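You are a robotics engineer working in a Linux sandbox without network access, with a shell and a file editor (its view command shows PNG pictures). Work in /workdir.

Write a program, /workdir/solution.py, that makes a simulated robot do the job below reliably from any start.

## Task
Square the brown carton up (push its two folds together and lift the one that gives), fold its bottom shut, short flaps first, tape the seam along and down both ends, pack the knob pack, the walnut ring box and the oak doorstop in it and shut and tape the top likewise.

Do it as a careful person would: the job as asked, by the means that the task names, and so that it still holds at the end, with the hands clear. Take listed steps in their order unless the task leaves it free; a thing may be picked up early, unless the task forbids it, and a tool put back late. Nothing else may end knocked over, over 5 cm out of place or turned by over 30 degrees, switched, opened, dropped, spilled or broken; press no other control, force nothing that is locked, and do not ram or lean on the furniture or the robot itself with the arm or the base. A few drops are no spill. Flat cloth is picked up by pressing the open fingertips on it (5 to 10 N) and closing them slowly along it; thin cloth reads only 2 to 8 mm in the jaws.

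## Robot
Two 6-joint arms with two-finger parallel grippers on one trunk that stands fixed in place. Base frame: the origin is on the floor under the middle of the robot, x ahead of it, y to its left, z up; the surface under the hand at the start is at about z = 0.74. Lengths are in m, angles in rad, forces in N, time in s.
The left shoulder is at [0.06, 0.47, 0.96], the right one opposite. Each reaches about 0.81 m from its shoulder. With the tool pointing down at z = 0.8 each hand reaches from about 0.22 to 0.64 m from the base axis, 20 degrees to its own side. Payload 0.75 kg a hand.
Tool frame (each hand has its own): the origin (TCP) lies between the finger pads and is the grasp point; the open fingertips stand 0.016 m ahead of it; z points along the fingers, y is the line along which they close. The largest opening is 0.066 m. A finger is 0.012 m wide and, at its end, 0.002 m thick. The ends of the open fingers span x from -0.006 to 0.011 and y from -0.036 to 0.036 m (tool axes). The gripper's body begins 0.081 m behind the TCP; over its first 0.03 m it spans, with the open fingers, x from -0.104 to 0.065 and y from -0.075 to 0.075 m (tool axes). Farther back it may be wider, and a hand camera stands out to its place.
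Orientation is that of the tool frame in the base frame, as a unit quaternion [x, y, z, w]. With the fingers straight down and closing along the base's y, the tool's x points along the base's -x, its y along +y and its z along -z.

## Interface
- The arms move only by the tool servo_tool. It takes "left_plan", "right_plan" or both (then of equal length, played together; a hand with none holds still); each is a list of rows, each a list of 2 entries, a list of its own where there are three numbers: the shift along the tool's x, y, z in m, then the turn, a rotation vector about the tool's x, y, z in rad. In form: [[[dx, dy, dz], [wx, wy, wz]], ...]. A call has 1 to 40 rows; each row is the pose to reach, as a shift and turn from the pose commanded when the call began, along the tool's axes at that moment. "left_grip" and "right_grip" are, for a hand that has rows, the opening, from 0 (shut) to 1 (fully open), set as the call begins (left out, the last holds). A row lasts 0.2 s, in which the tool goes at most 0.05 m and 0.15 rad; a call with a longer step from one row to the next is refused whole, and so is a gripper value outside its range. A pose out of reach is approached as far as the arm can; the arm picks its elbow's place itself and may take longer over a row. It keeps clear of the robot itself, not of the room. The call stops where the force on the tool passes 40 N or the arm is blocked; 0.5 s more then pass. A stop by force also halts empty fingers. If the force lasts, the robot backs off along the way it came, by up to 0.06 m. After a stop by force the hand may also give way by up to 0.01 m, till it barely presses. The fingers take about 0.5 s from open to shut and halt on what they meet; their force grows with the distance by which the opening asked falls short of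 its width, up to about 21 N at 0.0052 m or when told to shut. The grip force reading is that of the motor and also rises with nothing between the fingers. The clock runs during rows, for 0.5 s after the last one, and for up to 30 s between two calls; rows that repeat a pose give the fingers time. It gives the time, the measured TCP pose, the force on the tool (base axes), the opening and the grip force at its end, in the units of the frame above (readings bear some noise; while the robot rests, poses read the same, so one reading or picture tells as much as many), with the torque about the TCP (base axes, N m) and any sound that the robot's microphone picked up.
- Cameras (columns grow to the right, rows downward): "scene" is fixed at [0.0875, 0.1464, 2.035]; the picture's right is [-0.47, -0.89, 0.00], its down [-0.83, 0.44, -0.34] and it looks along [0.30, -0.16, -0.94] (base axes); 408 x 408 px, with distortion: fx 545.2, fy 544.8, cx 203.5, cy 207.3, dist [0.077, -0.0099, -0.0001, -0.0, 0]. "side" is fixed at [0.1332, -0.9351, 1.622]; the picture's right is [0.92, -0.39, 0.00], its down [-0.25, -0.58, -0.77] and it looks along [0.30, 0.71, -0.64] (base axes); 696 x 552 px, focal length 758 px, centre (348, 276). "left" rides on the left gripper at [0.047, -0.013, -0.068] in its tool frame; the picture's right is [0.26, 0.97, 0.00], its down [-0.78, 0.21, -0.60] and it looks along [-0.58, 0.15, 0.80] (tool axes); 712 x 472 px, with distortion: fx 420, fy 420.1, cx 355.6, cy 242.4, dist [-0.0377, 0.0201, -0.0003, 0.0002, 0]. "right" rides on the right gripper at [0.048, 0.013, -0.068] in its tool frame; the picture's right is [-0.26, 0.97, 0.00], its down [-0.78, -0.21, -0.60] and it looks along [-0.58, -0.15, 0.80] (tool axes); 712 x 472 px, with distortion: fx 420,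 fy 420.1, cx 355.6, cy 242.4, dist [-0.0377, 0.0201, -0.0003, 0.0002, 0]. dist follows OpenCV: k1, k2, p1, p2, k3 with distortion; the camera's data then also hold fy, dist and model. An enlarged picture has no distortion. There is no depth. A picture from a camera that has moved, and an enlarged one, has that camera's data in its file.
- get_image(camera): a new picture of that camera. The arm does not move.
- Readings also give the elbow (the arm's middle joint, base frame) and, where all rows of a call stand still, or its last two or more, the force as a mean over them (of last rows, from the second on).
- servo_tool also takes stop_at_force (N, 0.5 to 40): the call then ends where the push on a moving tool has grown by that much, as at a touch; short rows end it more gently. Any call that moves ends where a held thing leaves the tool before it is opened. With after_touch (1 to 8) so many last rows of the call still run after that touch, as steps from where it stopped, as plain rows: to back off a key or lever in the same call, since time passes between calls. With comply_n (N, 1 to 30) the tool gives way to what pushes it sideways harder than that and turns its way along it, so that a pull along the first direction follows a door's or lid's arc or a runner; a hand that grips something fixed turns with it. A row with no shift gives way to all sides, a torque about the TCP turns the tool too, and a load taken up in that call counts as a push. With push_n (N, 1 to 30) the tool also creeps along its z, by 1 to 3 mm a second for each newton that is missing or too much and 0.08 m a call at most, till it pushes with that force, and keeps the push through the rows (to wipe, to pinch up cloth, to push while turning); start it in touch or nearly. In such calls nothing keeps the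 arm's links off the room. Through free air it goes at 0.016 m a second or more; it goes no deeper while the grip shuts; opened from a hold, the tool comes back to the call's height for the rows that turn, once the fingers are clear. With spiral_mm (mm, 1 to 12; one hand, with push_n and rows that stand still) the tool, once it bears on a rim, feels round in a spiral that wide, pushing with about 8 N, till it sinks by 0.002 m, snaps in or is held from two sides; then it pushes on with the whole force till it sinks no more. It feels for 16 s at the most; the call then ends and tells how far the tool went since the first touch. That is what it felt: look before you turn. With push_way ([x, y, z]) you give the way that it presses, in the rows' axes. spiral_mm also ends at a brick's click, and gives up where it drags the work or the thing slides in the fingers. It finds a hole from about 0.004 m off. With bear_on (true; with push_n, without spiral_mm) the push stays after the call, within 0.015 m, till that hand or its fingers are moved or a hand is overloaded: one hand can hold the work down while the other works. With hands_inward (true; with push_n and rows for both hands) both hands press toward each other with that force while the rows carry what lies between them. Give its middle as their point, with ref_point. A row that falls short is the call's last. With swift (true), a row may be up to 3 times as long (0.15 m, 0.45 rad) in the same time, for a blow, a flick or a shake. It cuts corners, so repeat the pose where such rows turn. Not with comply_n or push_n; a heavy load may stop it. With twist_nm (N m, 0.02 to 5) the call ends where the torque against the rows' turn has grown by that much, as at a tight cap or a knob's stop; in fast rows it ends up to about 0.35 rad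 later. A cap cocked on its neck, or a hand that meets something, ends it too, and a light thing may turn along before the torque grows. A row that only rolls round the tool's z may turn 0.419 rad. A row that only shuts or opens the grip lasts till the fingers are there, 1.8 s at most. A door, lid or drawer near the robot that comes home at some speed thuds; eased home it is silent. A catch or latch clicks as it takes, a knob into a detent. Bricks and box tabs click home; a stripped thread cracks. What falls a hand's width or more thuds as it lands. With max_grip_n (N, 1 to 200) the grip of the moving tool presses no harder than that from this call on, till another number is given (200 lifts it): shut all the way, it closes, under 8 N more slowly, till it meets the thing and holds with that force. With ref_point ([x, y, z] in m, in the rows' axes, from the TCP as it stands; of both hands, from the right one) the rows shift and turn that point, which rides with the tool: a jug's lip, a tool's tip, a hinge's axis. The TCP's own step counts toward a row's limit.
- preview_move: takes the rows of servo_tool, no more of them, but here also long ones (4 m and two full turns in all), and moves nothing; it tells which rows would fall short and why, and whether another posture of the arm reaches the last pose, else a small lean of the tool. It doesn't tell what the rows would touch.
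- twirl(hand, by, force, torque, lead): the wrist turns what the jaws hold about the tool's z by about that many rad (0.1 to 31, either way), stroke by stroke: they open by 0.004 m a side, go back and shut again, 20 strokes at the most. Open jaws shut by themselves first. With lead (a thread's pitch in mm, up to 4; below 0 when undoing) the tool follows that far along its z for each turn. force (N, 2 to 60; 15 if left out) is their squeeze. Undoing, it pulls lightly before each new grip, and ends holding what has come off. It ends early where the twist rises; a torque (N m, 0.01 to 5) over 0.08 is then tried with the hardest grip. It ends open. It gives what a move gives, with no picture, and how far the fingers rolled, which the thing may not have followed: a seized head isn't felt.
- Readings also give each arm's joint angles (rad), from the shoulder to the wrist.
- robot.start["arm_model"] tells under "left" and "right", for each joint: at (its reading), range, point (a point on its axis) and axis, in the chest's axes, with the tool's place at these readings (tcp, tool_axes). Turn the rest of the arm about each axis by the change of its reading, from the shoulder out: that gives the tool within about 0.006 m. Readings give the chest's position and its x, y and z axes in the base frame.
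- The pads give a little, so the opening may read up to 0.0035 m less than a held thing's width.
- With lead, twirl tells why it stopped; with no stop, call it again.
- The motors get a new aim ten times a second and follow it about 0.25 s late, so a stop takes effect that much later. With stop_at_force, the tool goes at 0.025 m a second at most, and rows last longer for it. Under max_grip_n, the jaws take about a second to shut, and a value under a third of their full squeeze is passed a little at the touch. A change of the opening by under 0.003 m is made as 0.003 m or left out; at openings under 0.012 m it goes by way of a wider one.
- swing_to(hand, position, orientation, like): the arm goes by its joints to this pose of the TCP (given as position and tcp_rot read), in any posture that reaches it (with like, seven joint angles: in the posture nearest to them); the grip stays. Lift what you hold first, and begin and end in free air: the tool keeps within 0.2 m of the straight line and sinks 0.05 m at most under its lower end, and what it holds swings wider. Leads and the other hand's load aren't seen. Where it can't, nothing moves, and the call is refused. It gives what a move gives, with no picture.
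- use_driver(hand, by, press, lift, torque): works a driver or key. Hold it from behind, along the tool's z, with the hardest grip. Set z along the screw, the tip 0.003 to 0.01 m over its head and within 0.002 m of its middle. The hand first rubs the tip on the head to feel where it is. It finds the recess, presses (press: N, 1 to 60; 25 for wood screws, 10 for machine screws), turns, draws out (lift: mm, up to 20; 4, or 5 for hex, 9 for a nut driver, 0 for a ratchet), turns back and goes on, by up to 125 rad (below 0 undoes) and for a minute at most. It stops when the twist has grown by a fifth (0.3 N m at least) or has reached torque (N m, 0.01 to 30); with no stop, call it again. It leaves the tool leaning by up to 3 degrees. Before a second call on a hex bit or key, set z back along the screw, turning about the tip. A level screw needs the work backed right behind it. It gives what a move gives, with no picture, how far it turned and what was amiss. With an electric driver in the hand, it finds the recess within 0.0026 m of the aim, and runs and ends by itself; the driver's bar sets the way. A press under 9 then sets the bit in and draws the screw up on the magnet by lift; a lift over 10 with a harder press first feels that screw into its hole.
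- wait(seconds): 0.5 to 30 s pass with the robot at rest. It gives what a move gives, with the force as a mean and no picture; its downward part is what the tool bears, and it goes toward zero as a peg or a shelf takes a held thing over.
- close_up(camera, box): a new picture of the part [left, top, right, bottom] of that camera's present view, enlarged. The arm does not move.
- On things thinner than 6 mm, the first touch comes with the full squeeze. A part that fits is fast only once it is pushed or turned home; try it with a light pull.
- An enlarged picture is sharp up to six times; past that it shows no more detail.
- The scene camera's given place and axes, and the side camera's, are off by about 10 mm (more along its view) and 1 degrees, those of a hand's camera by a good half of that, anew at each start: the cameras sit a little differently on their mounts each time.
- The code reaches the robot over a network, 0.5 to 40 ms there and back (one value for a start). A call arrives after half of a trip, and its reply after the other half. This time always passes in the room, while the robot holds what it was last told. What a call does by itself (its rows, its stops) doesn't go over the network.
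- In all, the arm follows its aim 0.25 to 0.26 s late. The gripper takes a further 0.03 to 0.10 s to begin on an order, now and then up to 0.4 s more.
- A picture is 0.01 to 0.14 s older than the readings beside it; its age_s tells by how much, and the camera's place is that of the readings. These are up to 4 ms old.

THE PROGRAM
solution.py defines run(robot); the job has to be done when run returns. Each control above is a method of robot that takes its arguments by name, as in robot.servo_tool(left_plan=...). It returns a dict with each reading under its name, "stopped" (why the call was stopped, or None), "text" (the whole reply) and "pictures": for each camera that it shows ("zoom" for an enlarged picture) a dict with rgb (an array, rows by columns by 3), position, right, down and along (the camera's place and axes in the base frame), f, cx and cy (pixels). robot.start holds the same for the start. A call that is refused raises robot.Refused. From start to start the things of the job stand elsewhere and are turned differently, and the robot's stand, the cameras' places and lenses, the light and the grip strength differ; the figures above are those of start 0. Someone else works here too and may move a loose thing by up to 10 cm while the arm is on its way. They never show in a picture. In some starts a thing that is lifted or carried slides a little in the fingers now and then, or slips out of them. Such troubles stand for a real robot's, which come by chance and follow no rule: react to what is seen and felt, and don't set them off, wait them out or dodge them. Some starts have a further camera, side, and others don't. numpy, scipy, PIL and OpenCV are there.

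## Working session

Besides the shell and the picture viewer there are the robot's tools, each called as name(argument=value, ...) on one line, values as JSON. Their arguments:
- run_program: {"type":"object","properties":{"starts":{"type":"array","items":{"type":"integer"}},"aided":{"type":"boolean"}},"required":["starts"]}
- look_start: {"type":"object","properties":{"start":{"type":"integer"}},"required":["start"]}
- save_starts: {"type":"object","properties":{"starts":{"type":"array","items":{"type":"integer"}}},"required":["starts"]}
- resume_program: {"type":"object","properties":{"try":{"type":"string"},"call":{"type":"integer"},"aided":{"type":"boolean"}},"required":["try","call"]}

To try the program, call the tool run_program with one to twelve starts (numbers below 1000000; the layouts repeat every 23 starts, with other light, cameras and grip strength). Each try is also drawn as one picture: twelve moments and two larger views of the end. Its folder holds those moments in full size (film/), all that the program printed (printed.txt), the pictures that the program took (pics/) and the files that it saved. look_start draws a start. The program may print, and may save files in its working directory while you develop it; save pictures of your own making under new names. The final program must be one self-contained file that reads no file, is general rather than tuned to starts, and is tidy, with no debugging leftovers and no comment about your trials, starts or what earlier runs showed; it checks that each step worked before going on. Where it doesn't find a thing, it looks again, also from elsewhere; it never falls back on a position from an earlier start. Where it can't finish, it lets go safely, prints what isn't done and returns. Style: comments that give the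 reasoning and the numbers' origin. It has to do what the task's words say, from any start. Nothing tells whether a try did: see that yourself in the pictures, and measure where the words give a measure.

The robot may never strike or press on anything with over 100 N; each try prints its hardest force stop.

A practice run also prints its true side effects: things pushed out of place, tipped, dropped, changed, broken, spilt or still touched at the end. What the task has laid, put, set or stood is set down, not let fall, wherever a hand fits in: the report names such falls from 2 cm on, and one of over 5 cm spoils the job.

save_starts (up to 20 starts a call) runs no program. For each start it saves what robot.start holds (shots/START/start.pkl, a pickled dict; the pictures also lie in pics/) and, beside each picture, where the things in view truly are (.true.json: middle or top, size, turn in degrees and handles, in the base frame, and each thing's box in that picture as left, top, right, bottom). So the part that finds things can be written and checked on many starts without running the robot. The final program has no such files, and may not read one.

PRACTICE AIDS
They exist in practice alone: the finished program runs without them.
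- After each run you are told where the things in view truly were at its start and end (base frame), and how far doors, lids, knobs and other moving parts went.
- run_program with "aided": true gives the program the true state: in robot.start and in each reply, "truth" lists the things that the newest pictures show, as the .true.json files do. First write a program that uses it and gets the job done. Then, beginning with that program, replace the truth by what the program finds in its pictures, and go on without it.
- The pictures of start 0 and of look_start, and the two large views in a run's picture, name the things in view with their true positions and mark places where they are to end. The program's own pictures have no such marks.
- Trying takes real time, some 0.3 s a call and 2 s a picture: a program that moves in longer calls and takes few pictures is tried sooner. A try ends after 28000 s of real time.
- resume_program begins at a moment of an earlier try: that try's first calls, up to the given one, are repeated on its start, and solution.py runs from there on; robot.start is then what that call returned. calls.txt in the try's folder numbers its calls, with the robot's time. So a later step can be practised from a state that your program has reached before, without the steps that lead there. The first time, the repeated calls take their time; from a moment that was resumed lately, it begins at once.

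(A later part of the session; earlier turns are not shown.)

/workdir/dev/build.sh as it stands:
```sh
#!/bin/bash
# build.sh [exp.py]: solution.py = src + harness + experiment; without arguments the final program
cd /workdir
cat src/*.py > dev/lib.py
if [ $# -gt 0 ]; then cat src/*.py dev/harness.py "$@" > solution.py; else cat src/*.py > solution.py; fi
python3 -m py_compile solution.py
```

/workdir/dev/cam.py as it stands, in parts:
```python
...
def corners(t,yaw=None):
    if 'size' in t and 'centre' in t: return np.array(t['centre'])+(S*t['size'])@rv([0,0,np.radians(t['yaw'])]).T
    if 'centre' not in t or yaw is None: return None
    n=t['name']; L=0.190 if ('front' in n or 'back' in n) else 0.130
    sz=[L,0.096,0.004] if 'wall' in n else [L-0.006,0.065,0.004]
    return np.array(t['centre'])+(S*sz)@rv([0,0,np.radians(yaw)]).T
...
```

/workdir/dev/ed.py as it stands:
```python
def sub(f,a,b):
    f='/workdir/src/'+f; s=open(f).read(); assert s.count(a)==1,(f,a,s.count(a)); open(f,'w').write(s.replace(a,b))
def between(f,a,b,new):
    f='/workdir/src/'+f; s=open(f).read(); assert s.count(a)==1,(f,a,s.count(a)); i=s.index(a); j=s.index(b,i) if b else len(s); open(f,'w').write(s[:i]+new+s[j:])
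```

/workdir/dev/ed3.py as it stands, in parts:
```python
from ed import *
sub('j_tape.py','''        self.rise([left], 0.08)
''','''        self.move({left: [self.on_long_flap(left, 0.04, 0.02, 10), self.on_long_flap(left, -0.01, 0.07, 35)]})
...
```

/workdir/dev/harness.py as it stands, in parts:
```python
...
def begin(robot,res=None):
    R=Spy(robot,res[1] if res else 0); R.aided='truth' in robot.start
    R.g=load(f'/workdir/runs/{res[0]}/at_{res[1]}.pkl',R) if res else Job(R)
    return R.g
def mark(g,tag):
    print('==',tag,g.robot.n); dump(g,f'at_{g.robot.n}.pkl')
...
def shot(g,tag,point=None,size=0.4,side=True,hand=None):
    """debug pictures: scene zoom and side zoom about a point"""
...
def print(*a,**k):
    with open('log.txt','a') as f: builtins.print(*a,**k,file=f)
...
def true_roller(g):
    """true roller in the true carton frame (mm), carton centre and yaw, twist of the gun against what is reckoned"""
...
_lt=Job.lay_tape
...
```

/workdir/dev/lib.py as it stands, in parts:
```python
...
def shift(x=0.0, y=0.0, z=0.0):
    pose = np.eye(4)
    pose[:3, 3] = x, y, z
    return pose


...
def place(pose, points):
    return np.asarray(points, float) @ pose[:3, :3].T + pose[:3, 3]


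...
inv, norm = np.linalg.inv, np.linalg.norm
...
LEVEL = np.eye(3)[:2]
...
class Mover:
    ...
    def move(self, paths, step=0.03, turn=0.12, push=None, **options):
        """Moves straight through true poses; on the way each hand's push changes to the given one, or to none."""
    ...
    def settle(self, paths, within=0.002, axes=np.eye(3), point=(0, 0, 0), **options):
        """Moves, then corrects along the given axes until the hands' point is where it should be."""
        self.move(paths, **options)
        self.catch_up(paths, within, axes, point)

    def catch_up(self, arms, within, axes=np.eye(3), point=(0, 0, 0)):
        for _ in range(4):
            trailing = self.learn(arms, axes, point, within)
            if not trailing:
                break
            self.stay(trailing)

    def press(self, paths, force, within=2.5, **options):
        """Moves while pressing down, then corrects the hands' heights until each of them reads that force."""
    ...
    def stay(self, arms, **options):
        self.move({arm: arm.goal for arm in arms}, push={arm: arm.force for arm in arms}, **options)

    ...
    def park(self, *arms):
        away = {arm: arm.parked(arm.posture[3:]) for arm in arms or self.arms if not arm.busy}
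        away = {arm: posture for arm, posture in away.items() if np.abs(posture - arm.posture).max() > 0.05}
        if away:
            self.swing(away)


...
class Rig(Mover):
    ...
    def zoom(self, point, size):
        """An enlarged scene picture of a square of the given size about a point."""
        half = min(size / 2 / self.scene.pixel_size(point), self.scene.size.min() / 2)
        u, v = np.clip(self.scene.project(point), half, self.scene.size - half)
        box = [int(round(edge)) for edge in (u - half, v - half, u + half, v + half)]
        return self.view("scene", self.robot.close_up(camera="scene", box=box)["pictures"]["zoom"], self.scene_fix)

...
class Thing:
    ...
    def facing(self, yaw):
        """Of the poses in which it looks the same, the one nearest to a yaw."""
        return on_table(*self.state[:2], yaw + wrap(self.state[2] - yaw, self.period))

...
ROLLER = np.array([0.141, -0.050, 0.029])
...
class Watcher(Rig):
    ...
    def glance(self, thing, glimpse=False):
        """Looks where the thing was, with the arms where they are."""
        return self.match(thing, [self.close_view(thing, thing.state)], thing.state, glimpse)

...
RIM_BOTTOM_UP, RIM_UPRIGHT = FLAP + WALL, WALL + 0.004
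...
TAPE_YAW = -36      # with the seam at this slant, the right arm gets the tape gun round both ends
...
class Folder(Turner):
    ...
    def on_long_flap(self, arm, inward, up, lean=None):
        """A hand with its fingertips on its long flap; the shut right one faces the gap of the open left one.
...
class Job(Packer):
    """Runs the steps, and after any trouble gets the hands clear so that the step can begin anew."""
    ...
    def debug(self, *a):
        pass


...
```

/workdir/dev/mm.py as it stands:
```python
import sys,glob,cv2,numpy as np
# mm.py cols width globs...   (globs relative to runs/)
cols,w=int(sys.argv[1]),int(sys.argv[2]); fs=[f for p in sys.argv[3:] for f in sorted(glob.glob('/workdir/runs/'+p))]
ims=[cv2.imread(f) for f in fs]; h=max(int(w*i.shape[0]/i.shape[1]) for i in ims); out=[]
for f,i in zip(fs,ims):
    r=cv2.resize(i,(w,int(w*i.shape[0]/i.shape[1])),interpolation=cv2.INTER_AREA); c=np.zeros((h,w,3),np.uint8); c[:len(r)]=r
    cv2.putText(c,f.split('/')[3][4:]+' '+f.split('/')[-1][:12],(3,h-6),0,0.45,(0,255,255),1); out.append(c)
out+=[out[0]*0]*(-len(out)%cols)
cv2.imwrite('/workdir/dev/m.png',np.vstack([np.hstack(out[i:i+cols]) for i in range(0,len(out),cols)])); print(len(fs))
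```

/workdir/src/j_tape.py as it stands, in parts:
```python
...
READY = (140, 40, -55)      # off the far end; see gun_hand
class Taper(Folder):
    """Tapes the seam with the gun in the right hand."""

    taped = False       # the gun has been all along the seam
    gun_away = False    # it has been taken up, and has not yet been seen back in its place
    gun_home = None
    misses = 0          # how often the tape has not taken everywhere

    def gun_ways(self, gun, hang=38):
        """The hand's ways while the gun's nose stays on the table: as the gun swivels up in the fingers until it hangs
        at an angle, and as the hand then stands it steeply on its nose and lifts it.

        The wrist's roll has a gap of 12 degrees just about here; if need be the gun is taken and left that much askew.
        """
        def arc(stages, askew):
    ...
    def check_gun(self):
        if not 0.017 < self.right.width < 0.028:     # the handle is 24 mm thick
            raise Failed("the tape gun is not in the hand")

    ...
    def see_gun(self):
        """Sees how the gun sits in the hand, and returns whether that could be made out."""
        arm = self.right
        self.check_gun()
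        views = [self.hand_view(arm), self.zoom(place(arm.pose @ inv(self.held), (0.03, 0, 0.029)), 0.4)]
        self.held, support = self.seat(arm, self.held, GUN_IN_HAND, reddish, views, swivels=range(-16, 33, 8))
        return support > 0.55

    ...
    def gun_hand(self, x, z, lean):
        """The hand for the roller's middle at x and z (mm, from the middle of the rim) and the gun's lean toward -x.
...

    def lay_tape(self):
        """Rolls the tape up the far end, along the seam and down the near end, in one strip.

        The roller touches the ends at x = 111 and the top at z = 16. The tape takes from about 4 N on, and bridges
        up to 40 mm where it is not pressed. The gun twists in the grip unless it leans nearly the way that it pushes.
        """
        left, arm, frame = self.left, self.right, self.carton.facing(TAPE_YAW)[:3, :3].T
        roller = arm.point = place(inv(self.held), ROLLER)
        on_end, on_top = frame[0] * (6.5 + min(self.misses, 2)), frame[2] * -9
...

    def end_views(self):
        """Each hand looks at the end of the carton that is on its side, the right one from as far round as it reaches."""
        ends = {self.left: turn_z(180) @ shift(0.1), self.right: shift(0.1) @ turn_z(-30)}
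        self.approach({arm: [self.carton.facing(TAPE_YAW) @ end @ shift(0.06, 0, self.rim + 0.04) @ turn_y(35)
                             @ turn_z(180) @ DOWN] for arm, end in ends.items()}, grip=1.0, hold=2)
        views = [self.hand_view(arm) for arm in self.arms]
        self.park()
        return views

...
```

```bash
cd /workdir; d=runs/$(ls runs | sort -n | tail -1); echo $d; grep -E "roll|hold|tape [01]|FAIL|STOP|==|Error|line" $d/log.txt | cut -c1-150
```

```text
runs/097_start39
351 hold seat [ 4  1  4  0 -4  0] 0.70 ['0.066', '0.022']
== gun 351
353 roll 135 5 -62 true [137 0 3] own [143 -10 3] tw 0 sw -0 C 365 -21 -33 fl 2 lead 2 5 19 d0
356 roll 118 -32 -62 true [120 0 -36] own [126 -9 -34] tw 1 sw -0 C 365 -21 -33 fl 2 lead 4 5 22 d0
361 roll 111 -32 -62 true [114 0 -35] own [120 -8 -30] tw 1 sw -0 C 365 -21 -33 fl 2 lead 4 6 32 d0
366 roll 111 -10 -62 true [115 0 -19] own [118 -9 -12] tw 2 sw -0 C 365 -21 -33 fl 2 lead 4 4 32 d0
368 roll 116 22 -45 true [121 2 15] own [124 -9 21] tw 2 sw 0 C 365 -21 -33 fl 2 lead -3 5 31 d0
374 roll 86 24 -5 true [90 4 23] own [94 -5 26] tw 1 sw 0 C 365 -21 -33 fl 2 lead 6 11 21 d0
377 roll 86 16 -5 true [89 7 13] own [96 -4 17] tw -0 sw 1 C 364 -23 -33 fl 0 lead 3 6 21 d0
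382 roll 55 16 0 true [62 9 14] own [69 -4 17] tw -0 sw 2 C 363 -24 -33 fl 0 lead -16 6 21 d0
396 roll -20 16 5 true [-22 10 14] own [-13 -2 17] tw -1 sw 2 C 362 -25 -33 fl 0 lead 11 5 21 d0
399 roll -84 16 15 true [-79 15 14] own [-74 1 18] tw 0 sw 3 C 362 -25 -33 fl 0 lead -8 8 21 d0
400 roll -120 5 76 true [-118 20 1] own [-117 7 3] tw 1 sw 4 C 363 -25 -32 fl 0 lead -8 8 21 d0
408 roll -118 -12 76 true [-115 16 -14] own [-114 5 -13] tw 1 sw 3 C 362 -31 -33 fl 0 lead -1 5 34 d0
410 roll -111 -12 76 true [-107 19 -16] own [-104 10 -11] tw -0 sw 2 C 365 -35 -31 fl 0 lead -1 5 34 d4
414 roll -111 -44 76 true [-106 23 -49] own [-103 13 -44] tw -1 sw 2 C 364 -36 -30 fl 0 lead -1 6 18 d6
415 roll -165 70 25 true [-179 25 53] own [-170 17 59] tw -1 sw 2 C 364 -36 -30 fl 0 lead -1 6 18 d0
418 roll -60 110 0 true [-68 18 93] own [-59 6 96] tw -1 sw 2 C 364 -28 -29 fl 0 lead -1 6 18 d0
425 hold seat [  2   1   1  -5 -12   1] 0.92 ['0.066', '0.022']
439 tape 1.00 [10. 60.]
439 FAIL shut>check_tape : the tape does not run all along the seam and down both ends
```

```bash
cd /workdir/runs/097_start39; ls -l --time-style=full-iso see_* at_* log.txt | awk '{print $7,$9}' | cut -c1-8,19- | tr '\n' ' '; echo; grep "see carton" log.txt | cut -c1-100; awk '$1>=400 && $1<=418' trace.txt | cut -c1-150; python3 ../../dev/mm.py 3 500 '097_start39/see_3[2-6]*' '097_start39/tape*' 2>&1 | tail -1
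```

```text
03:51:16 at_351.pkl 03:56:35 log.txt 03:48:33 see_260_0.jpg 03:48:37 see_262_0.jpg 03:49:23 see_285_0.jpg 03:49:24 see_286_0.jpg 03:49:25 see_287_0.jpg 03:49:25 see_288_0.jpg 03:49:26 see_289_0.jpg 03:49:29 see_291_0.jpg 03:49:45 see_304_0.jpg 03:49:51 see_306_0.jpg 03:50:13 see_325_0.jpg 03:50:27 see_334_0.jpg 03:50:34 see_336_0.jpg 03:52:05 see_369_0.jpg 03:56:13 see_432_0.jpg 03:56:14 see_433_0.jpg 
260 see carton [377 -30] [-91  -1   1  -3   2   3] 0.93 1.00 | ([0.308, -0.025], -90.0)
262 see carton [377 -30] [-91  -1   2  -3   1   4] 0.94 0.99 | ([0.308, -0.025], -90.0)
285 see carton [378 -28] [-89   2  85  88   0  -2] 0.97 1.00 | ([0.308, -0.022], -88.0)
286 see carton [378 -28] [-89   2  85  88   0  -2] 0.97 1.00 | ([0.308, -0.022], -88.0)
291 see carton [378 -29] [-89   2  85  87   0  -1] 0.92 0.28 | ([0.308, -0.022], -88.0)
304 see carton [362 -38] [-36   3  79  85  -1   1] 0.94 1.00 | ([0.32, -0.084], -35.0)
306 see carton [362 -38] [-36   3  75  85   0   0] 0.94 0.73 | ([0.32, -0.084], -35.0)
325 see carton [366 -34] [-35   3  88  90  83  90] 0.96 0.47 | ([0.325, -0.081], -34.0)
334 see carton [368 -31] [-34   3  81  90  76  90] 0.97 0.80 | ([0.328, -0.078], -33.0)
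369 see carton [369 -30] [-34   3  78  90  67  90] 0.86 0.79 | ([0.329, -0.077], -33.0)
433 see carton [369 -37] [-30   3  84  85  72  69] 0.95 1.00 | ([0.332, -0.087], -29.0)
400 servo roll<lay_tape r [129 152 980] c[-2 1 25] F[3 -10 -4] w22 [gun [166 121 984] -32 t88]
401 servo settle<hold_down l [402 26 932] c[2 -5 25] F[2 -1 -2] w66
402 servo hold_down<lay_tape l [391 4 950] c[-2 0 5] F[0 1 0] w66
403 servo press<hold_down l [388 9 905] c[-2 -1 -10] F[-4 4 14] w65
404 servo press<hold_down l [388 7 905] c[-2 2 -15] F[0 0 18] w65
405 servo press<hold_down l [387 6 904] c[-1 3 -19] F[-1 1 22] w65
406 servo roll<lay_tape r [129 151 953] c[-1 2 36] F[-3 12 -5] w22 [gun [165 119 957] -31 t87]
407 servo catch_up<roll r [130 146 957] c[1 1 40] F[-4 14 -6] w22
408 servo catch_up<roll r [130 145 961] c[2 1 40] F[-1 9 -7] w22
409 servo roll<lay_tape r [142 140 963] c[27 -4 38] F[-8 15 -6] w22 [gun [178 109 968] -33 t87]
410 servo roll<lay_tape r [142 138 964] c[30 -5 37] F[-9 16 -6] w22
411 servo roll<lay_tape r [144 137 947] c[28 -4 21] F[-4 -4 -2] w22 [gun [180 105 950] -32 t88]
412 servo roll<lay_tape r [144 137 946] c[30 -5 22] F[-7 7 -2] w22
413 servo catch_up<roll r [144 136 939] c[30 -4 17] F[-6 4 -1] w22 [gun [180 104 941] -32 t88]
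414 servo catch_up<roll r [144 136 934] c[30 -4 18] F[-5 1 -1] w22
415 servo roll<lay_tape r [191 110 1143] c[6 -7 33] F[0 -4 -8] w22 [gun [212 87 1104] -37 t88]
416 servo lay_tape<_dlt l [421 48 977] c[0 0 20] F[7 -7 1] w66
417 servo swing<park l [267 484 1067] c[-1 0 1] F[2 1 2] w66
418 servo roll<lay_tape r [356 6 1186] c[-3 -9 34] F[4 7 0] w22 [gun [360 -3 1135] -148 t87]
7
```

View /workdir/dev/m.png

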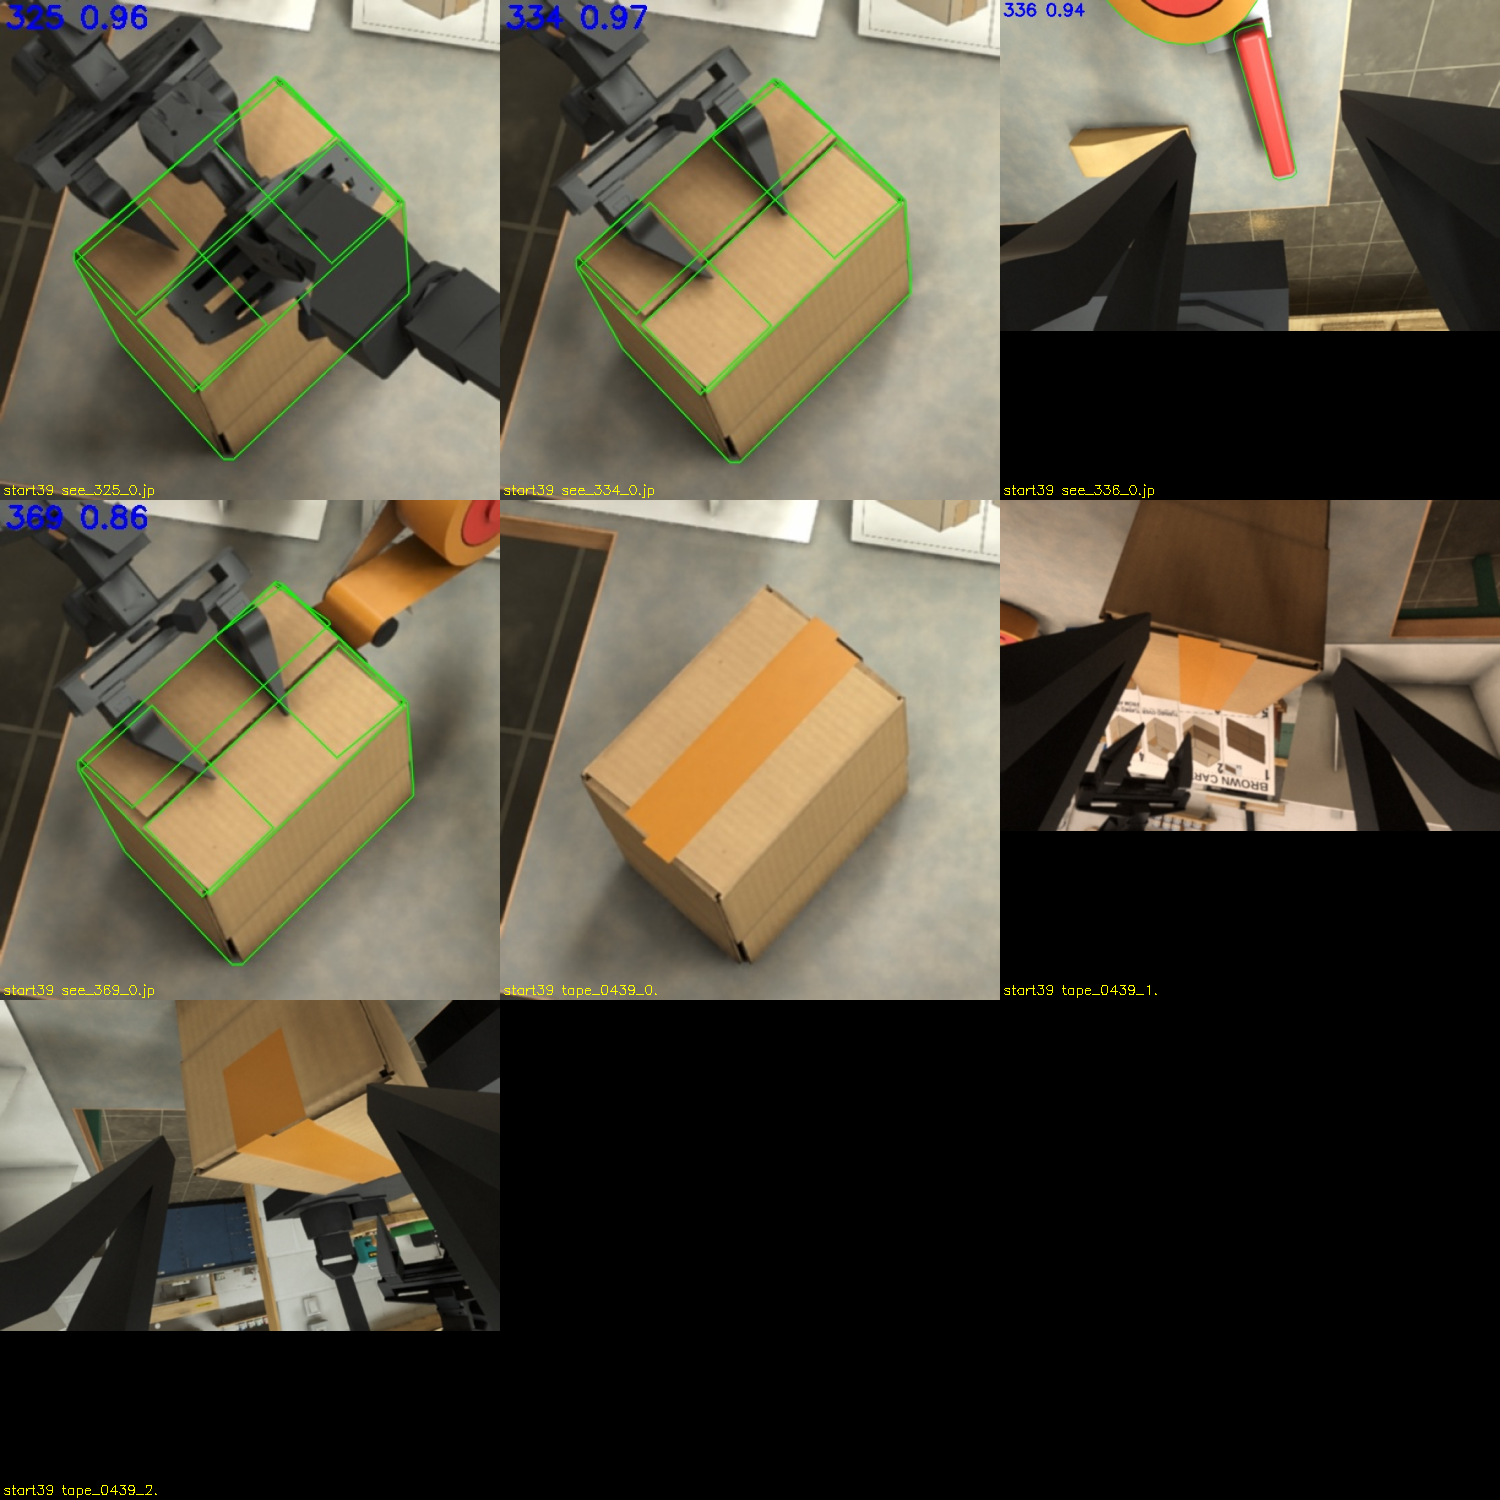

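```bash
cd /workdir/dev; cat > ed4.py <<'E'
from ed import *
between('j_tape.py','    def lay_tape','    def end_views','''    def roll(self, *stops, push=None, within=0.003):
        """Leads the roller through stops (see gun_hand) while it pushes with a force, given in the carton's frame."""
        arm, frame = self.right, self.carton.facing(TAPE_YAW)[:3, :3]
        arm.point = place(inv(self.held), ROLLER)
        stops = np.vstack([np.linspace(a, b, 5)[1:] for a, b in itertools.pairwise([self.roller_stop, *stops])])
        self.roller_stop, free = stops[-1], frame.T[np.equal(push or (0, 0, 0), 0)]
        self.move({arm: [self.gun_hand(*stop) for stop in stops]}, step=0.008, turn=0.07, push=push and {arm: frame @ push})
        if push:    # what gun and carton give is made up for
            way = arm.force / norm(push)
            arm.deeper = way * np.clip(place(arm.pose - arm.goal, arm.point) @ way, 0, 0.012)
            self.stay([arm])
        self.catch_up([arm], within, free, arm.point)
        self.debug("roll", self.roller_stop)
        self.check_gun()

    def hold_down(self, inward, up, lean):
        """The left hand steps to another place, so far inward of its crease, and presses the carton down there."""
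        left, spot = self.left, self.on_long_flap(self.left, inward, up, lean)
        self.settle({left: shift(z=0.025) @ left.goal}, 0.008, np.eye(3)[2:], step=0.01)
        self.settle({left: shift(z=0.025) @ spot}, 0.003, LEVEL, step=0.01)
        self.press({left: spot}, 20, step=0.008)

    def lay_tape(self):
        """Rolls the tape up the far end, along the seam and down the near end, in one strip.

        The roller touches the ends at x = 111 and the top at z = 16. The tape takes from about 4 N on, and bridges
        up to 40 mm where it is not pressed. The gun twists in the grip unless it leans nearly the way that it pushes.
        """
        left, roll, force = self.left, self.roll, 6.5 + min(self.misses, 2)
        on_far_end, on_top, on_near_end = (-force, 0, 0), (0, 0, -9), (force, 0, 0)
        self.roller_stop = READY
        roll((135, 5, -62), within=0.006)
        roll((118, -32, -62))
        roll((111, -32, -62), push=on_far_end, within=0.006)
        roll((111, -10, -62), push=on_far_end)
        # The roller would catch under the rim, so it is lifted round the corners.
        roll((118, -8, -62), (116, 22, -45), within=0.005)
        self.glance(self.carton, glimpse=True)      # it may have given way, and then the roller would miss the rim
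        roll((100, 26, -25), (86, 24, -5))
        roll((86, 16, -5), push=on_top, within=0.006)
        roll((55, 16, 0), push=on_top, within=0.006)
        self.hold_down(0.02, 0.006, 50)      # the tape now holds the flaps, and the left hand makes way
        roll((-20, 16, 5), push=on_top, within=0.006)
        roll((-84, 16, 15), push=on_top, within=0.004)
        lean = 76 if self.rim == RIM_BOTTOM_UP else 66      # lower down, the hand would meet the robot's stand
        roll((-90, 24, 20), (-116, 22, 45), (-120, 5, lean), within=0.008)
        self.hold_down(0.045, 0.002, 5)      # only the very ends of the fingers do not slide on card
        self.debug("near")
        roll((-118, -12, lean))
        roll((-111, -12, lean), push=on_near_end, within=0.006)
        roll((-111, -44, lean), push=on_near_end, within=0.004)
        # The roll would meet the rim before the blade meets the card, but the tape parts as the gun is drawn away.
        roll((-135, -36, lean - 9), (-160, -20, 45), (-165, 70, 25), within=0.02)
        self.taped, left.busy = True, False
        self.move({left: [self.on_long_flap(left, 0.04, 0.02, 10), self.on_long_flap(left, -0.01, 0.07, 35)]})
        self.park(left)
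        roll((-60, 110, 0), within=0.02)

''')
sub('j_tape.py','''    misses = 0  ''','''    roller_stop = READY
    misses = 0  ''')
E
python3 ed4.py
cat > x2.py <<'E'
class Stop(Exception): pass
def ty(g): return float(true_roller(g).split('[')[1].split()[1])
def aside(g,y,stop):
    for _ in range(3):
        e=y-ty(g)
        if abs(e)<2: break
        g.carton.state[:2]+=g.carton.facing(TAPE_YAW)[:2,1]*e/1e3; g.roll(stop)
def look(g,tag):
    F=g.carton.facing(TAPE_YAW); v=g.zoom(place(F,(-0.1,0,g.rim-0.03)),0.22)
    im=np.uint8(np.clip(v.rgb,0,255)).copy(); cv2.putText(im,tag,(4,26),0,0.9,(255,0,0),2); cv2.imwrite(f'look_{g.robot.n}.jpg',im[...,::-1])
    print('   LOOK',tag)
@guarded
def run(robot):
    g=begin(robot,('097_start39',351)); d0=Job.debug
    def dbg(s,*a):
        if isinstance(a[0],str) and a[0]=='near': raise Stop
        if isinstance(a[0],str) and a[0]=='roll': return
        d0(s,*a)
    Job.debug=dbg
    try: _lt(g)
    except Stop: pass
    mark(g,'near'); print(true_roller(g)); shot(g,'near',hand='right'); print('glance',g.glance(g.carton,glimpse=True)); g.see_gun(); print(true_roller(g))
    for z,y,F in [(-14,0,3),(-14,0,4),(-14,0,5),(-14,0,6.5),(-30,24,8),(-30,19,8),(-30,14,8),(-50,-24,8),(-50,-19,8),(-50,-14,8)]:
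        g.roll((-120,z,76)); aside(g,y,(-120,z,76))
        g.roll((-111,z,76),push=(F,0,0),within=0.01); print(g.robot.n,z,y,F,true_roller(g))
        g.roll((-128,z,76),within=0.02); look(g,f'{z} {y} {F}')
    g.roll((-160,-20,45),(-165,70,25),within=0.02); look(g,'end')
E
cd ..; dev/build.sh dev/x2.py
```

```text
(no output)
```

resume_program(try="097_start39", call=351, aided=true)

```text
start 39: the program ran to its end; ended at 884 s after 156 calls; force stops 0; side effects: parcel back bottom is still touched; parcel gun is still touched; picture: runs/098_start39/film.png
truly, at the start (base frame, m): brown carton middle [0.39, -0.19, 0.742], turned -90.0 degrees; knob pack middle [0.43, -0.012, 0.756], turned -11.0 degrees; brown carton inside top [0.348, -0.19, 0.808], turned -90.0 degrees; walnut ring box middle [0.325, -0.052, 0.759], turned 31.0 degrees; oak doorstop middle [0.307, 0.065, 0.757], turned 31.0 degrees; brown carton back top flap middle [0.471, -0.32, 0.75], turned to 0.0 degrees (shut 90.0, open 0.0); brown carton back wall middle [0.39, -0.32, 0.75], turned to 178.0 degrees (shut 90.0, open 0.0); brown carton right top flap middle [0.467, -0.35, 0.744], turned to -0.0 degrees (shut 90.0, open 0.0); brown carton right wall middle [0.39, -0.35, 0.744], turned to 2.0 degrees (shut 90.0, open 0.0); brown carton back bottom flap middle [0.309, -0.32, 0.75], turned to 0.0 degrees (shut 90.0, open 0.0); brown carton right bottom flap middle [0.312, -0.35, 0.744], turned to -0.0 degrees (shut 90.0, open 0.0); brown carton front top flap middle [0.471, -0.19, 0.742], turned to 0.0 degrees (shut 90.0, open 0.0); red tape gun middle [0.434, -0.561, 0.769], turned 10.0 degrees; brown carton left top flap middle [0.467, -0.16, 0.748],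 turned to 0.0 degrees (shut 90.0, open 0.0); brown carton left wall middle [0.39, -0.16, 0.748], turned to 2.0 degrees (shut 90.0, open 0.0); brown carton left bottom flap middle [0.312, -0.16, 0.748], turned to 0.0 degrees (shut 90.0, open 0.0)
truly, at the end (base frame, m): brown carton middle [0.335, -0.088, 0.854], turned -31.0 degrees; knob pack middle [0.559, -0.419, 0.756], turned -88.0 degrees; brown carton inside top [0.369, -0.031, 0.896], turned -31.0 degrees; walnut ring box middle [0.567, -0.313, 0.759], turned -119.0 degrees; oak doorstop middle [0.309, -0.458, 0.757], turned 87.0 degrees; brown carton back bottom flap middle [0.389, -0.004, 0.902], turned to 90.4 degrees (shut 90.0, open 0.0); brown carton left bottom flap middle [0.316, 0.001, 0.898], turned to 90.2 degrees (shut 90.0, open 0.0); brown carton front bottom flap middle [0.352, -0.059, 0.903], turned to 89.2 degrees (shut 90.0, open 0.0); brown carton back wall middle [0.407, 0.025, 0.854], turned to 91.4 degrees (shut 90.0, open 0.0); red tape gun middle [0.194, 0.07, 1.103], turned -42.0 degrees; brown carton right bottom flap middle [0.425, -0.064, 0.898], turned to 90.2 degrees (shut 90.0, open 0.0); brown carton left wall middle [0.288, 0.019, 0.854], turned to 88.6 degrees (shut 90.0, open 0.0); brown carton right wall middle [0.453, -0.082, 0.854], turned to 88.6 degrees (shut 90.0, open 0.0); brown carton left top flap middle [0.288, 0.019, 0.776], turned to 0.0 degrees (shut 90.0, open 0.0); brown carton front top flap middle [0.335, -0.087, 0.773], turned to 0.8 degrees (shut 90.0, open 0.0); drawer leaflet middle [0.711, 0.2, 0.873], turned 90.0 degrees
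truly, parts that move: brown carton back top flap turns from 90 (shut) to 0 (open) degrees: 0 at the start, -0.8 to 4.3 on the way, 0.4 at the end; brown carton back wall turns from 90 (shut) to 0 (open) degrees: 178 at the start, 89.3 to 178 on the way, 91.4 at the end; brown carton right top flap turns from 90 (shut) to 0 (open) degrees: -0 at the start, -0 to -0 on the way, -0 at the end; brown carton right wall turns from 90 (shut) to 0 (open) degrees: 2 at the start, 2 to 90.7 on the way, 88.6 at the end; brown carton back bottom flap turns from 90 (shut) to 0 (open) degrees: 0 at the start, -0.9 to 90.4 on the way, 90.4 at the end; brown carton right bottom flap turns from 90 (shut) to 0 (open) degrees: -0 at the start, -0 to 148.1 on the way, 90.2 at the end; brown carton front top flap turns from 90 (shut) to 0 (open) degrees: 0 at the start, -1.3 to 2.1 on the way, 0.8 at the end; brown carton left top flap turns from 90 (shut) to 0 (open) degrees: 0 at the start, 0 to 0 on the way, 0 at the end
```

```bash
cd /workdir; d=runs/$(ls runs | sort -n | tail -1); echo $d; grep -v LOOK $d/log.txt | cut -c1-150; ls -l --time-style=full-iso $d/see_* | head -1;  python3 dev/mm.py 4 400 '098_start39/look*' '098_start39/shot*' '098_start39/see*' 2>&1 | tail -1
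```

```text
runs/098_start39
364 see carton [369 -30] [-34   3  79  90  70  90] 0.87 0.79 | ([0.329, -0.077], -33.0)
== near 390
true [-122 -10 5] own [-112 1 3] tw 1 sw -4 C 362 -25 -33 fl 0 lead -4 3 32 d0
393 see carton [368 -32] [-34   3  78  90  71  90] 0.84 0.61 | ([0.326, -0.081], -33.0)
glance True
395 hold seat [-1  0 -7  0  3 -1] 0.68 ['0.065', '0.022']
true [-123 -13 5] own [-119 -14 7] tw 0 sw -1 C 362 -25 -33 fl 0 lead -4 3 32 d0
399 -14 0 3 true [-108 3 -19] own [-104 0 -17] tw 0 sw -1 C 363 -27 -33 fl 0 lead 1 6 30 d0
405 -14 0 4 true [-106 3 -18] own [-102 3 -14] tw -0 sw -1 C 364 -27 -32 fl 0 lead 2 6 33 d2
420 -14 0 5 true [-106 6 -22] own [-101 5 -18] tw -1 sw -1 C 364 -28 -32 fl 0 lead 1 5 32 d3
427 -14 0 6.5 true [-108 -2 -22] own [-100 -4 -14] tw -2 sw -1 C 365 -28 -32 fl 0 lead 1 5 32 d5
437 -30 24 8 true [-105 27 -50] own [-96 25 -37] tw -3 sw -1 C 365 -29 -32 fl 0 lead 1 6 32 d6
451 -30 19 8 true [-107 19 -54] own [-96 16 -39] tw -4 sw -1 C 366 -28 -32 fl 0 lead -5 4 25 d9
462 -30 14 8 true [-106 18 -53] own [-96 13 -38] tw -4 sw -0 C 366 -29 -32 fl 0 lead -1 6 23 d10
479 -50 -24 8 true [-110 -23 -70] own [-99 -28 -54] tw -4 sw -0 C 368 -30 -32 fl 0 lead -5 7 28 d9
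487 -50 -19 8 true [-109 -15 -64] own [-99 -22 -49] tw -4 sw 0 C 369 -31 -31 fl 1 lead -1 8 30 d11
502 -50 -14 8 true [-108 -16 -70] own [-99 -24 -55] tw -4 sw 1 C 369 -31 -31 fl 1 lead -6 6 23 d12
-rw-r--r-- 1 agent agent 51432 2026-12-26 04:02:16.610841026 +0000 runs/098_start39/see_364_0.jpg
15
```

View /workdir/dev/m.png

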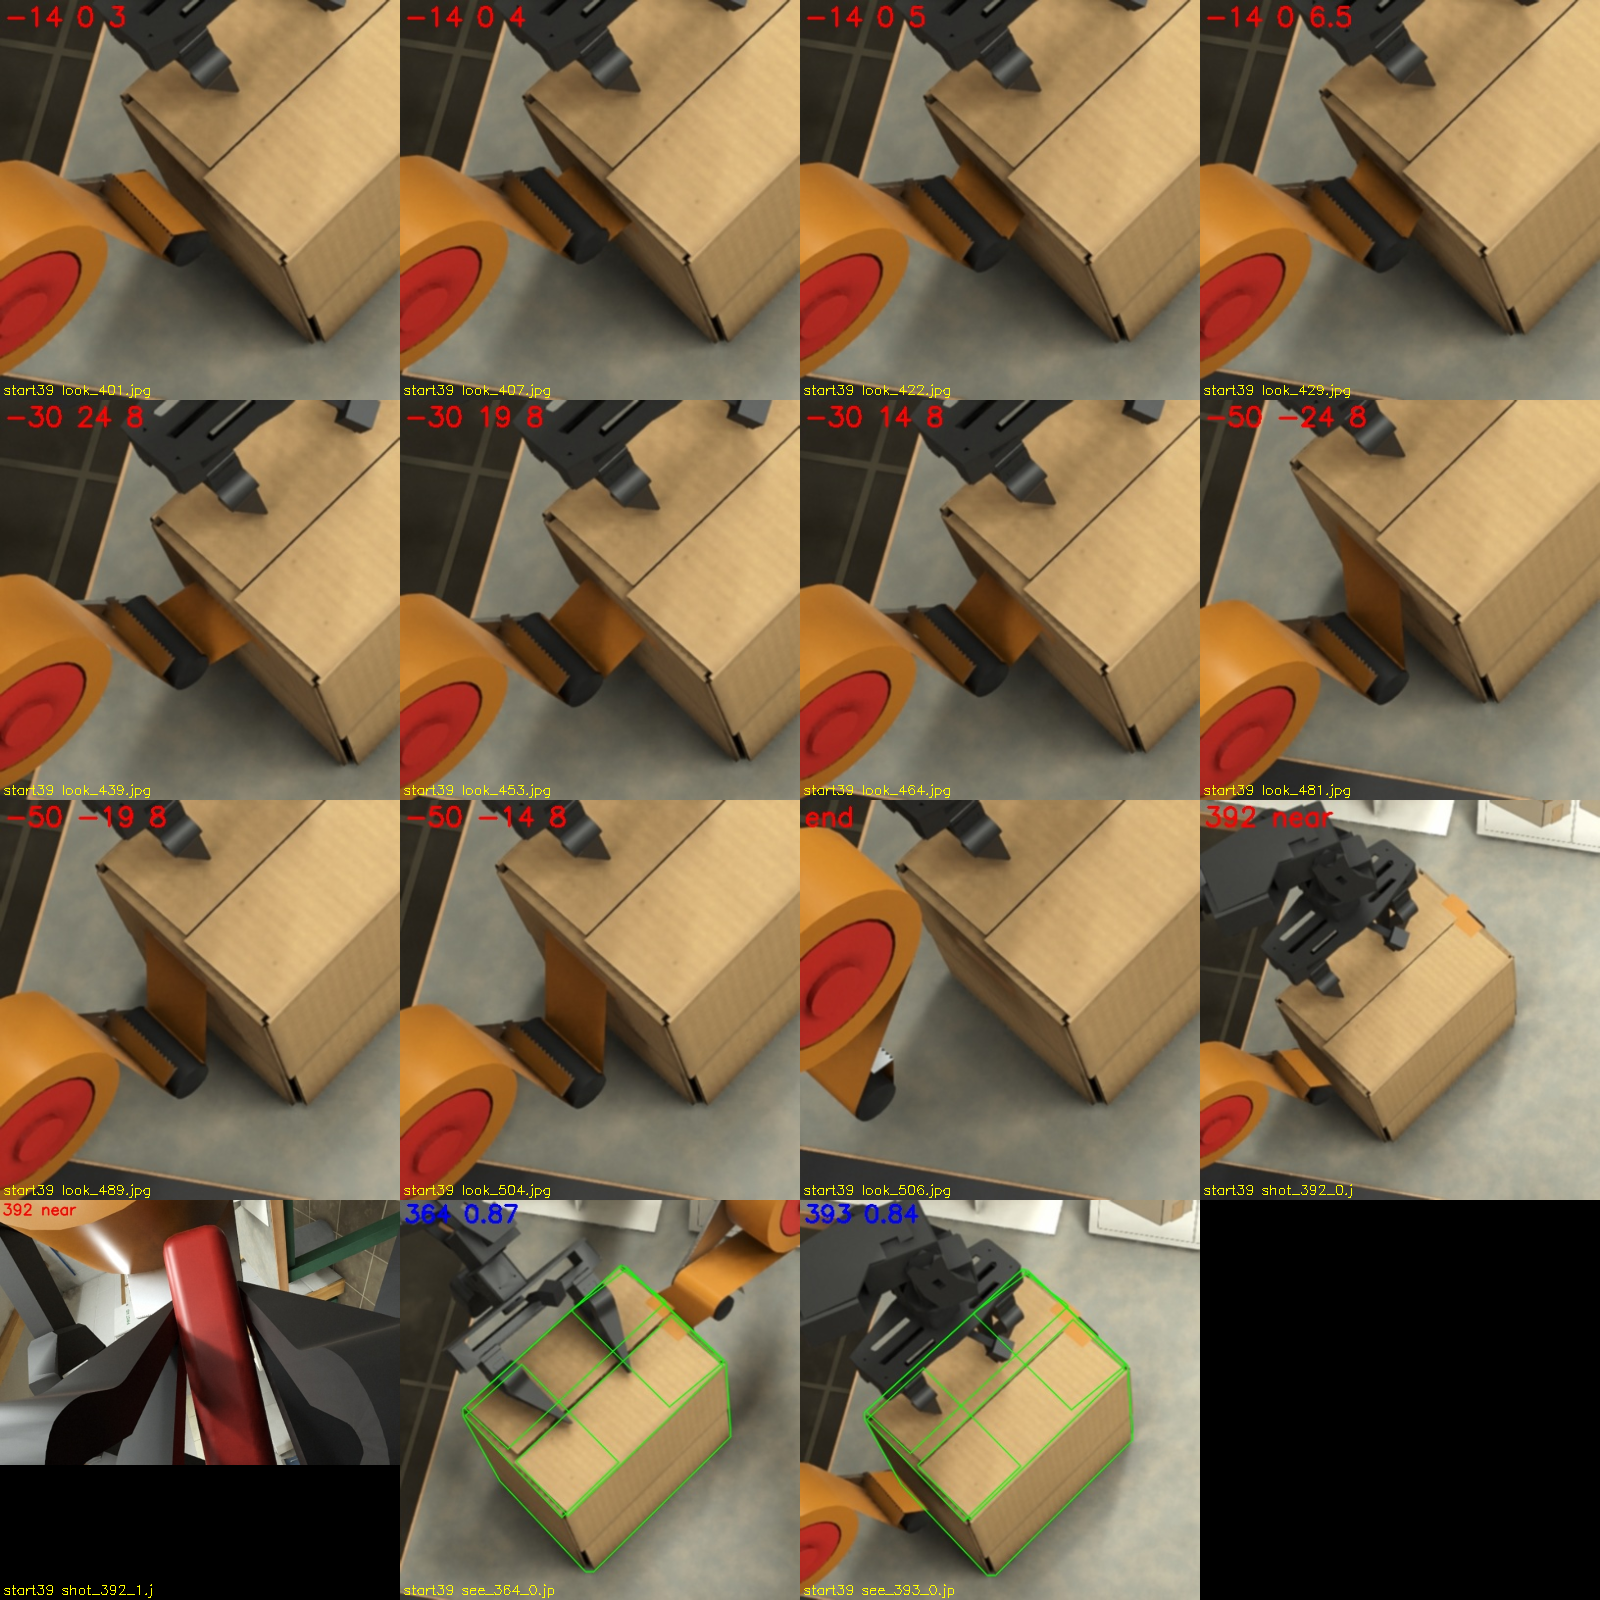

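```bash
cd /workdir/runs; awk '$1<=391' 098_start39/trace.txt | cut -c1-150 | grep -v " l \[" ; echo; awk '$1>=352 && $1<=399' 097_start39/trace.txt | cut -c1-150 | grep -v " l \[" | grep servo
```

```text
352 servo roll<lay_tape r [617 -187 988] c[1 -1 26] F[6 3 -2] w22 [gun [593 -177 947] 155 t84]
353 servo catch_up<roll r [621 -186 1008] c[0 1 27] F[-11 -2 -5] w22 [gun [596 -175 967] 155 t84]
354 servo roll<lay_tape r [623 -186 929] c[3 -1 25] F[4 1 -2] w22 [gun [591 -170 895] 153 t85]
355 servo roll<lay_tape r [617 -182 912] c[-13 26 39] F[15 -2 -6] w22 [gun [584 -167 878] 153 t84]
356 servo roll<lay_tape r [616 -183 912] c[-16 29 38] F[20 -3 -5] w22
357 servo catch_up<roll r [616 -183 917] c[-15 30 45] F[7 -4 -7] w22
358 servo catch_up<roll r [617 -180 928] c[-16 28 40] F[0 -5 -8] w22 [gun [585 -165 895] 153 t85]
359 servo roll<lay_tape r [618 -180 952] c[-17 28 39] F[-1 -4 -6] w22 [gun [586 -164 918] 153 t85]
360 servo roll<lay_tape r [618 -180 952] c[-17 28 39] F[20 -2 -5] w22
361 servo catch_up<roll r [617 -182 947] c[-17 27 39] F[21 -2 -5] w22
362 servo roll<lay_tape r [610 -178 1030] c[-7 5 38] F[14 2 -2] w22 [gun [587 -168 989] 155 t84]
363 servo catch_up<roll r [606 -174 1028] c[-6 4 38] F[15 2 -2] w22
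364 close zoom<close_view
365 servo roll<lay_tape r [493 -92 1110] c[-7 -1 32] F[8 5 -1] w22 [gun [495 -101 1067] -156 t83]
366 servo roll<lay_tape r [492 -93 1094] c[-4 0 19] F[5 2 2] w22 [gun [494 -104 1052] -151 t81]
367 servo roll<lay_tape r [491 -93 1095] c[-3 -1 12] F[4 3 6] w22
368 servo roll<lay_tape r [455 -69 1099] c[-7 2 11] F[5 2 6] w22 [gun [459 -82 1057] -124 t81]
369 servo roll<lay_tape r [454 -69 1099] c[-6 2 10] F[2 0 5] w22
370 servo catch_up<roll r [452 -65 1099] c[-3 5 10] F[-3 -5 0] w22
380 servo roll<lay_tape r [378 -9 1101] c[-6 0 10] F[4 4 5] w22 [gun [384 -25 1061] -92 t81]
381 servo roll<lay_tape r [378 -9 1101] c[-6 0 10] F[5 3 6] w22
382 servo roll<lay_tape r [294 43 1101] c[-4 3 11] F[-1 -5 0] w22 [gun [305 22 1065] -63 t81]
383 servo roll<lay_tape r [294 44 1101] c[-4 3 12] F[-1 -6 -1] w22
384 servo roll<lay_tape r [133 153 994] c[-2 1 22] F[1 -6 -4] w22 [gun [159 121 999] -39 t87]
385 servo catch_up<roll r [130 149 966] c[-2 0 40] F[-3 15 -6] w22 [gun [157 116 974] -39 t86]
386 servo catch_up<roll r [131 148 975] c[-3 0 42] F[-1 1 -8] w22 [gun [157 116 982] -39 t86]
391 close zoom<shot

352 servo roll<lay_tape r [616 -187 989] c[1 -1 25] F[-6 -1 -4] w22 [gun [592 -172 946] 149 t87]
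353 servo catch_up<roll r [621 -185 1008] c[0 0 25] F[-10 -1 -5] w22 [gun [596 -170 964] 149 t88]
354 servo roll<lay_tape r [622 -186 923] c[3 -1 30] F[-8 -2 -3] w22 [gun [588 -165 886] 148 t87]
355 servo catch_up<roll r [625 -187 935] c[3 -1 24] F[-12 -1 -4] w22 [gun [590 -165 897] 148 t87]
356 servo catch_up<roll r [624 -187 928] c[3 -2 27] F[6 1 -3] w22
357 servo roll<lay_tape r [621 -186 913] c[-16 29 39] F[18 -2 -6] w22 [gun [586 -165 877] 148 t86]
358 servo roll<lay_tape r [621 -186 914] c[-16 29 38] F[17 -3 -5] w22
359 servo catch_up<roll r [620 -186 915] c[-15 29 47] F[5 -3 -7] w22
360 servo catch_up<roll r [621 -184 934] c[-15 28 36] F[-2 -4 -6] w22 [gun [586 -163 898] 148 t87]
361 servo catch_up<roll r [621 -184 927] c[-15 28 35] F[17 -3 -4] w22 [gun [586 -163 890] 148 t86]
362 servo roll<lay_tape r [620 -183 958] c[-14 26 26] F[-9 -4 -4] w22 [gun [586 -162 920] 148 t87]
363 servo roll<lay_tape r [620 -183 958] c[-14 26 26] F[-8 -6 -4] w22
364 servo catch_up<roll r [621 -183 942] c[-16 26 34] F[15 -2 -3] w22 [gun [586 -162 904] 148 t86]
365 servo catch_up<roll r [620 -183 945] c[-15 25 37] F[-1 -4 -6] w22
366 servo catch_up<roll r [620 -183 945] c[-15 25 40] F[0 -4 -7] w22
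367 servo roll<lay_tape r [612 -179 1029] c[-8 5 38] F[8 2 -4] w22 [gun [588 -164 984] 148 t87]
368 servo catch_up<roll r [605 -173 1027] c[-6 3 39] F[13 3 -2] w22 [gun [581 -158 982] 149 t87]
370 servo roll<lay_tape r [492 -92 1112] c[-7 0 31] F[4 2 -3] w22 [gun [496 -98 1062] 179 t87]
371 servo catch_up<roll r [491 -93 1112] c[-3 0 29] F[0 0 -5] w22
372 servo catch_up<roll r [492 -92 1114] c[0 1 25] F[-5 -4 -8] w22
373 servo catch_up<roll r [493 -91 1113] c[2 0 22] F[-5 -4 -5] w22
374 servo catch_up<roll r [494 -90 1113] c[2 -2 20] F[-4 -2 -6] w22
375 servo roll<lay_tape r [499 -90 1102] c[-1 -3 0] F[2 2 8] w22 [gun [502 -95 1051] 162 t88]
376 servo roll<lay_tape r [499 -90 1102] c[-1 -3 0] F[4 1 8] w22
377 servo catch_up<roll r [496 -94 1102] c[-4 -2 1] F[6 3 8] w22
378 servo roll<lay_tape r [460 -71 1107] c[-8 2 -1] F[5 2 9] w22 [gun [466 -79 1056] -170 t89]
379 servo roll<lay_tape r [459 -70 1107] c[-7 1 -1] F[5 1 9] w22
380 servo catch_up<roll r [456 -69 1106] c[-10 4 -1] F[5 1 10] w22
381 servo catch_up<roll r [455 -69 1107] c[-14 7 -1] F[6 2 10] w22
382 servo catch_up<roll r [453 -68 1108] c[-16 9 -2] F[7 1 10] w22
391 servo roll<lay_tape r [369 -8 1110] c[-8 1 -2] F[4 3 9] w22 [gun [379 -20 1061] -44 t89]
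392 servo roll<lay_tape r [369 -9 1109] c[-8 1 -1] F[4 2 9] w22
393 servo catch_up<roll r [369 -9 1110] c[-3 -3 -2] F[2 4 9] w22
394 servo catch_up<roll r [370 -11 1110] c[2 -5 -2] F[2 2 7] w22
395 servo catch_up<roll r [371 -12 1108] c[7 -8 0] F[-1 2 7] w22
396 servo catch_up<roll r [376 -16 1108] c[7 -7 0] F[-2 1 7] w22
397 servo roll<lay_tape r [308 29 1109] c[-7 3 -1] F[0 -6 4] w22 [gun [325 11 1065] -35 t89]
398 servo roll<lay_tape r [308 29 1109] c[-7 3 -1] F[0 -4 5] w22
399 servo catch_up<roll r [292 42 1109] c[-6 3 -1] F[1 -5 6] w22 [gun [310 25 1065] -34 t90]
```

```bash
cd /workdir; python3 - <<'E'
import cv2,numpy as np
a=cv2.imread('runs/098_start39/see_364_0.jpg'); b=cv2.imread('runs/097_start39/see_369_0.jpg'); print(a.shape)
h=a.shape[0]
cv2.imwrite('dev/m.png',np.hstack([cv2.resize(i[:h*5//10,h//2:],(640,640),interpolation=cv2.INTER_CUBIC) for i in (a,b)]))
E
```

```text
(408, 408, 3)
```

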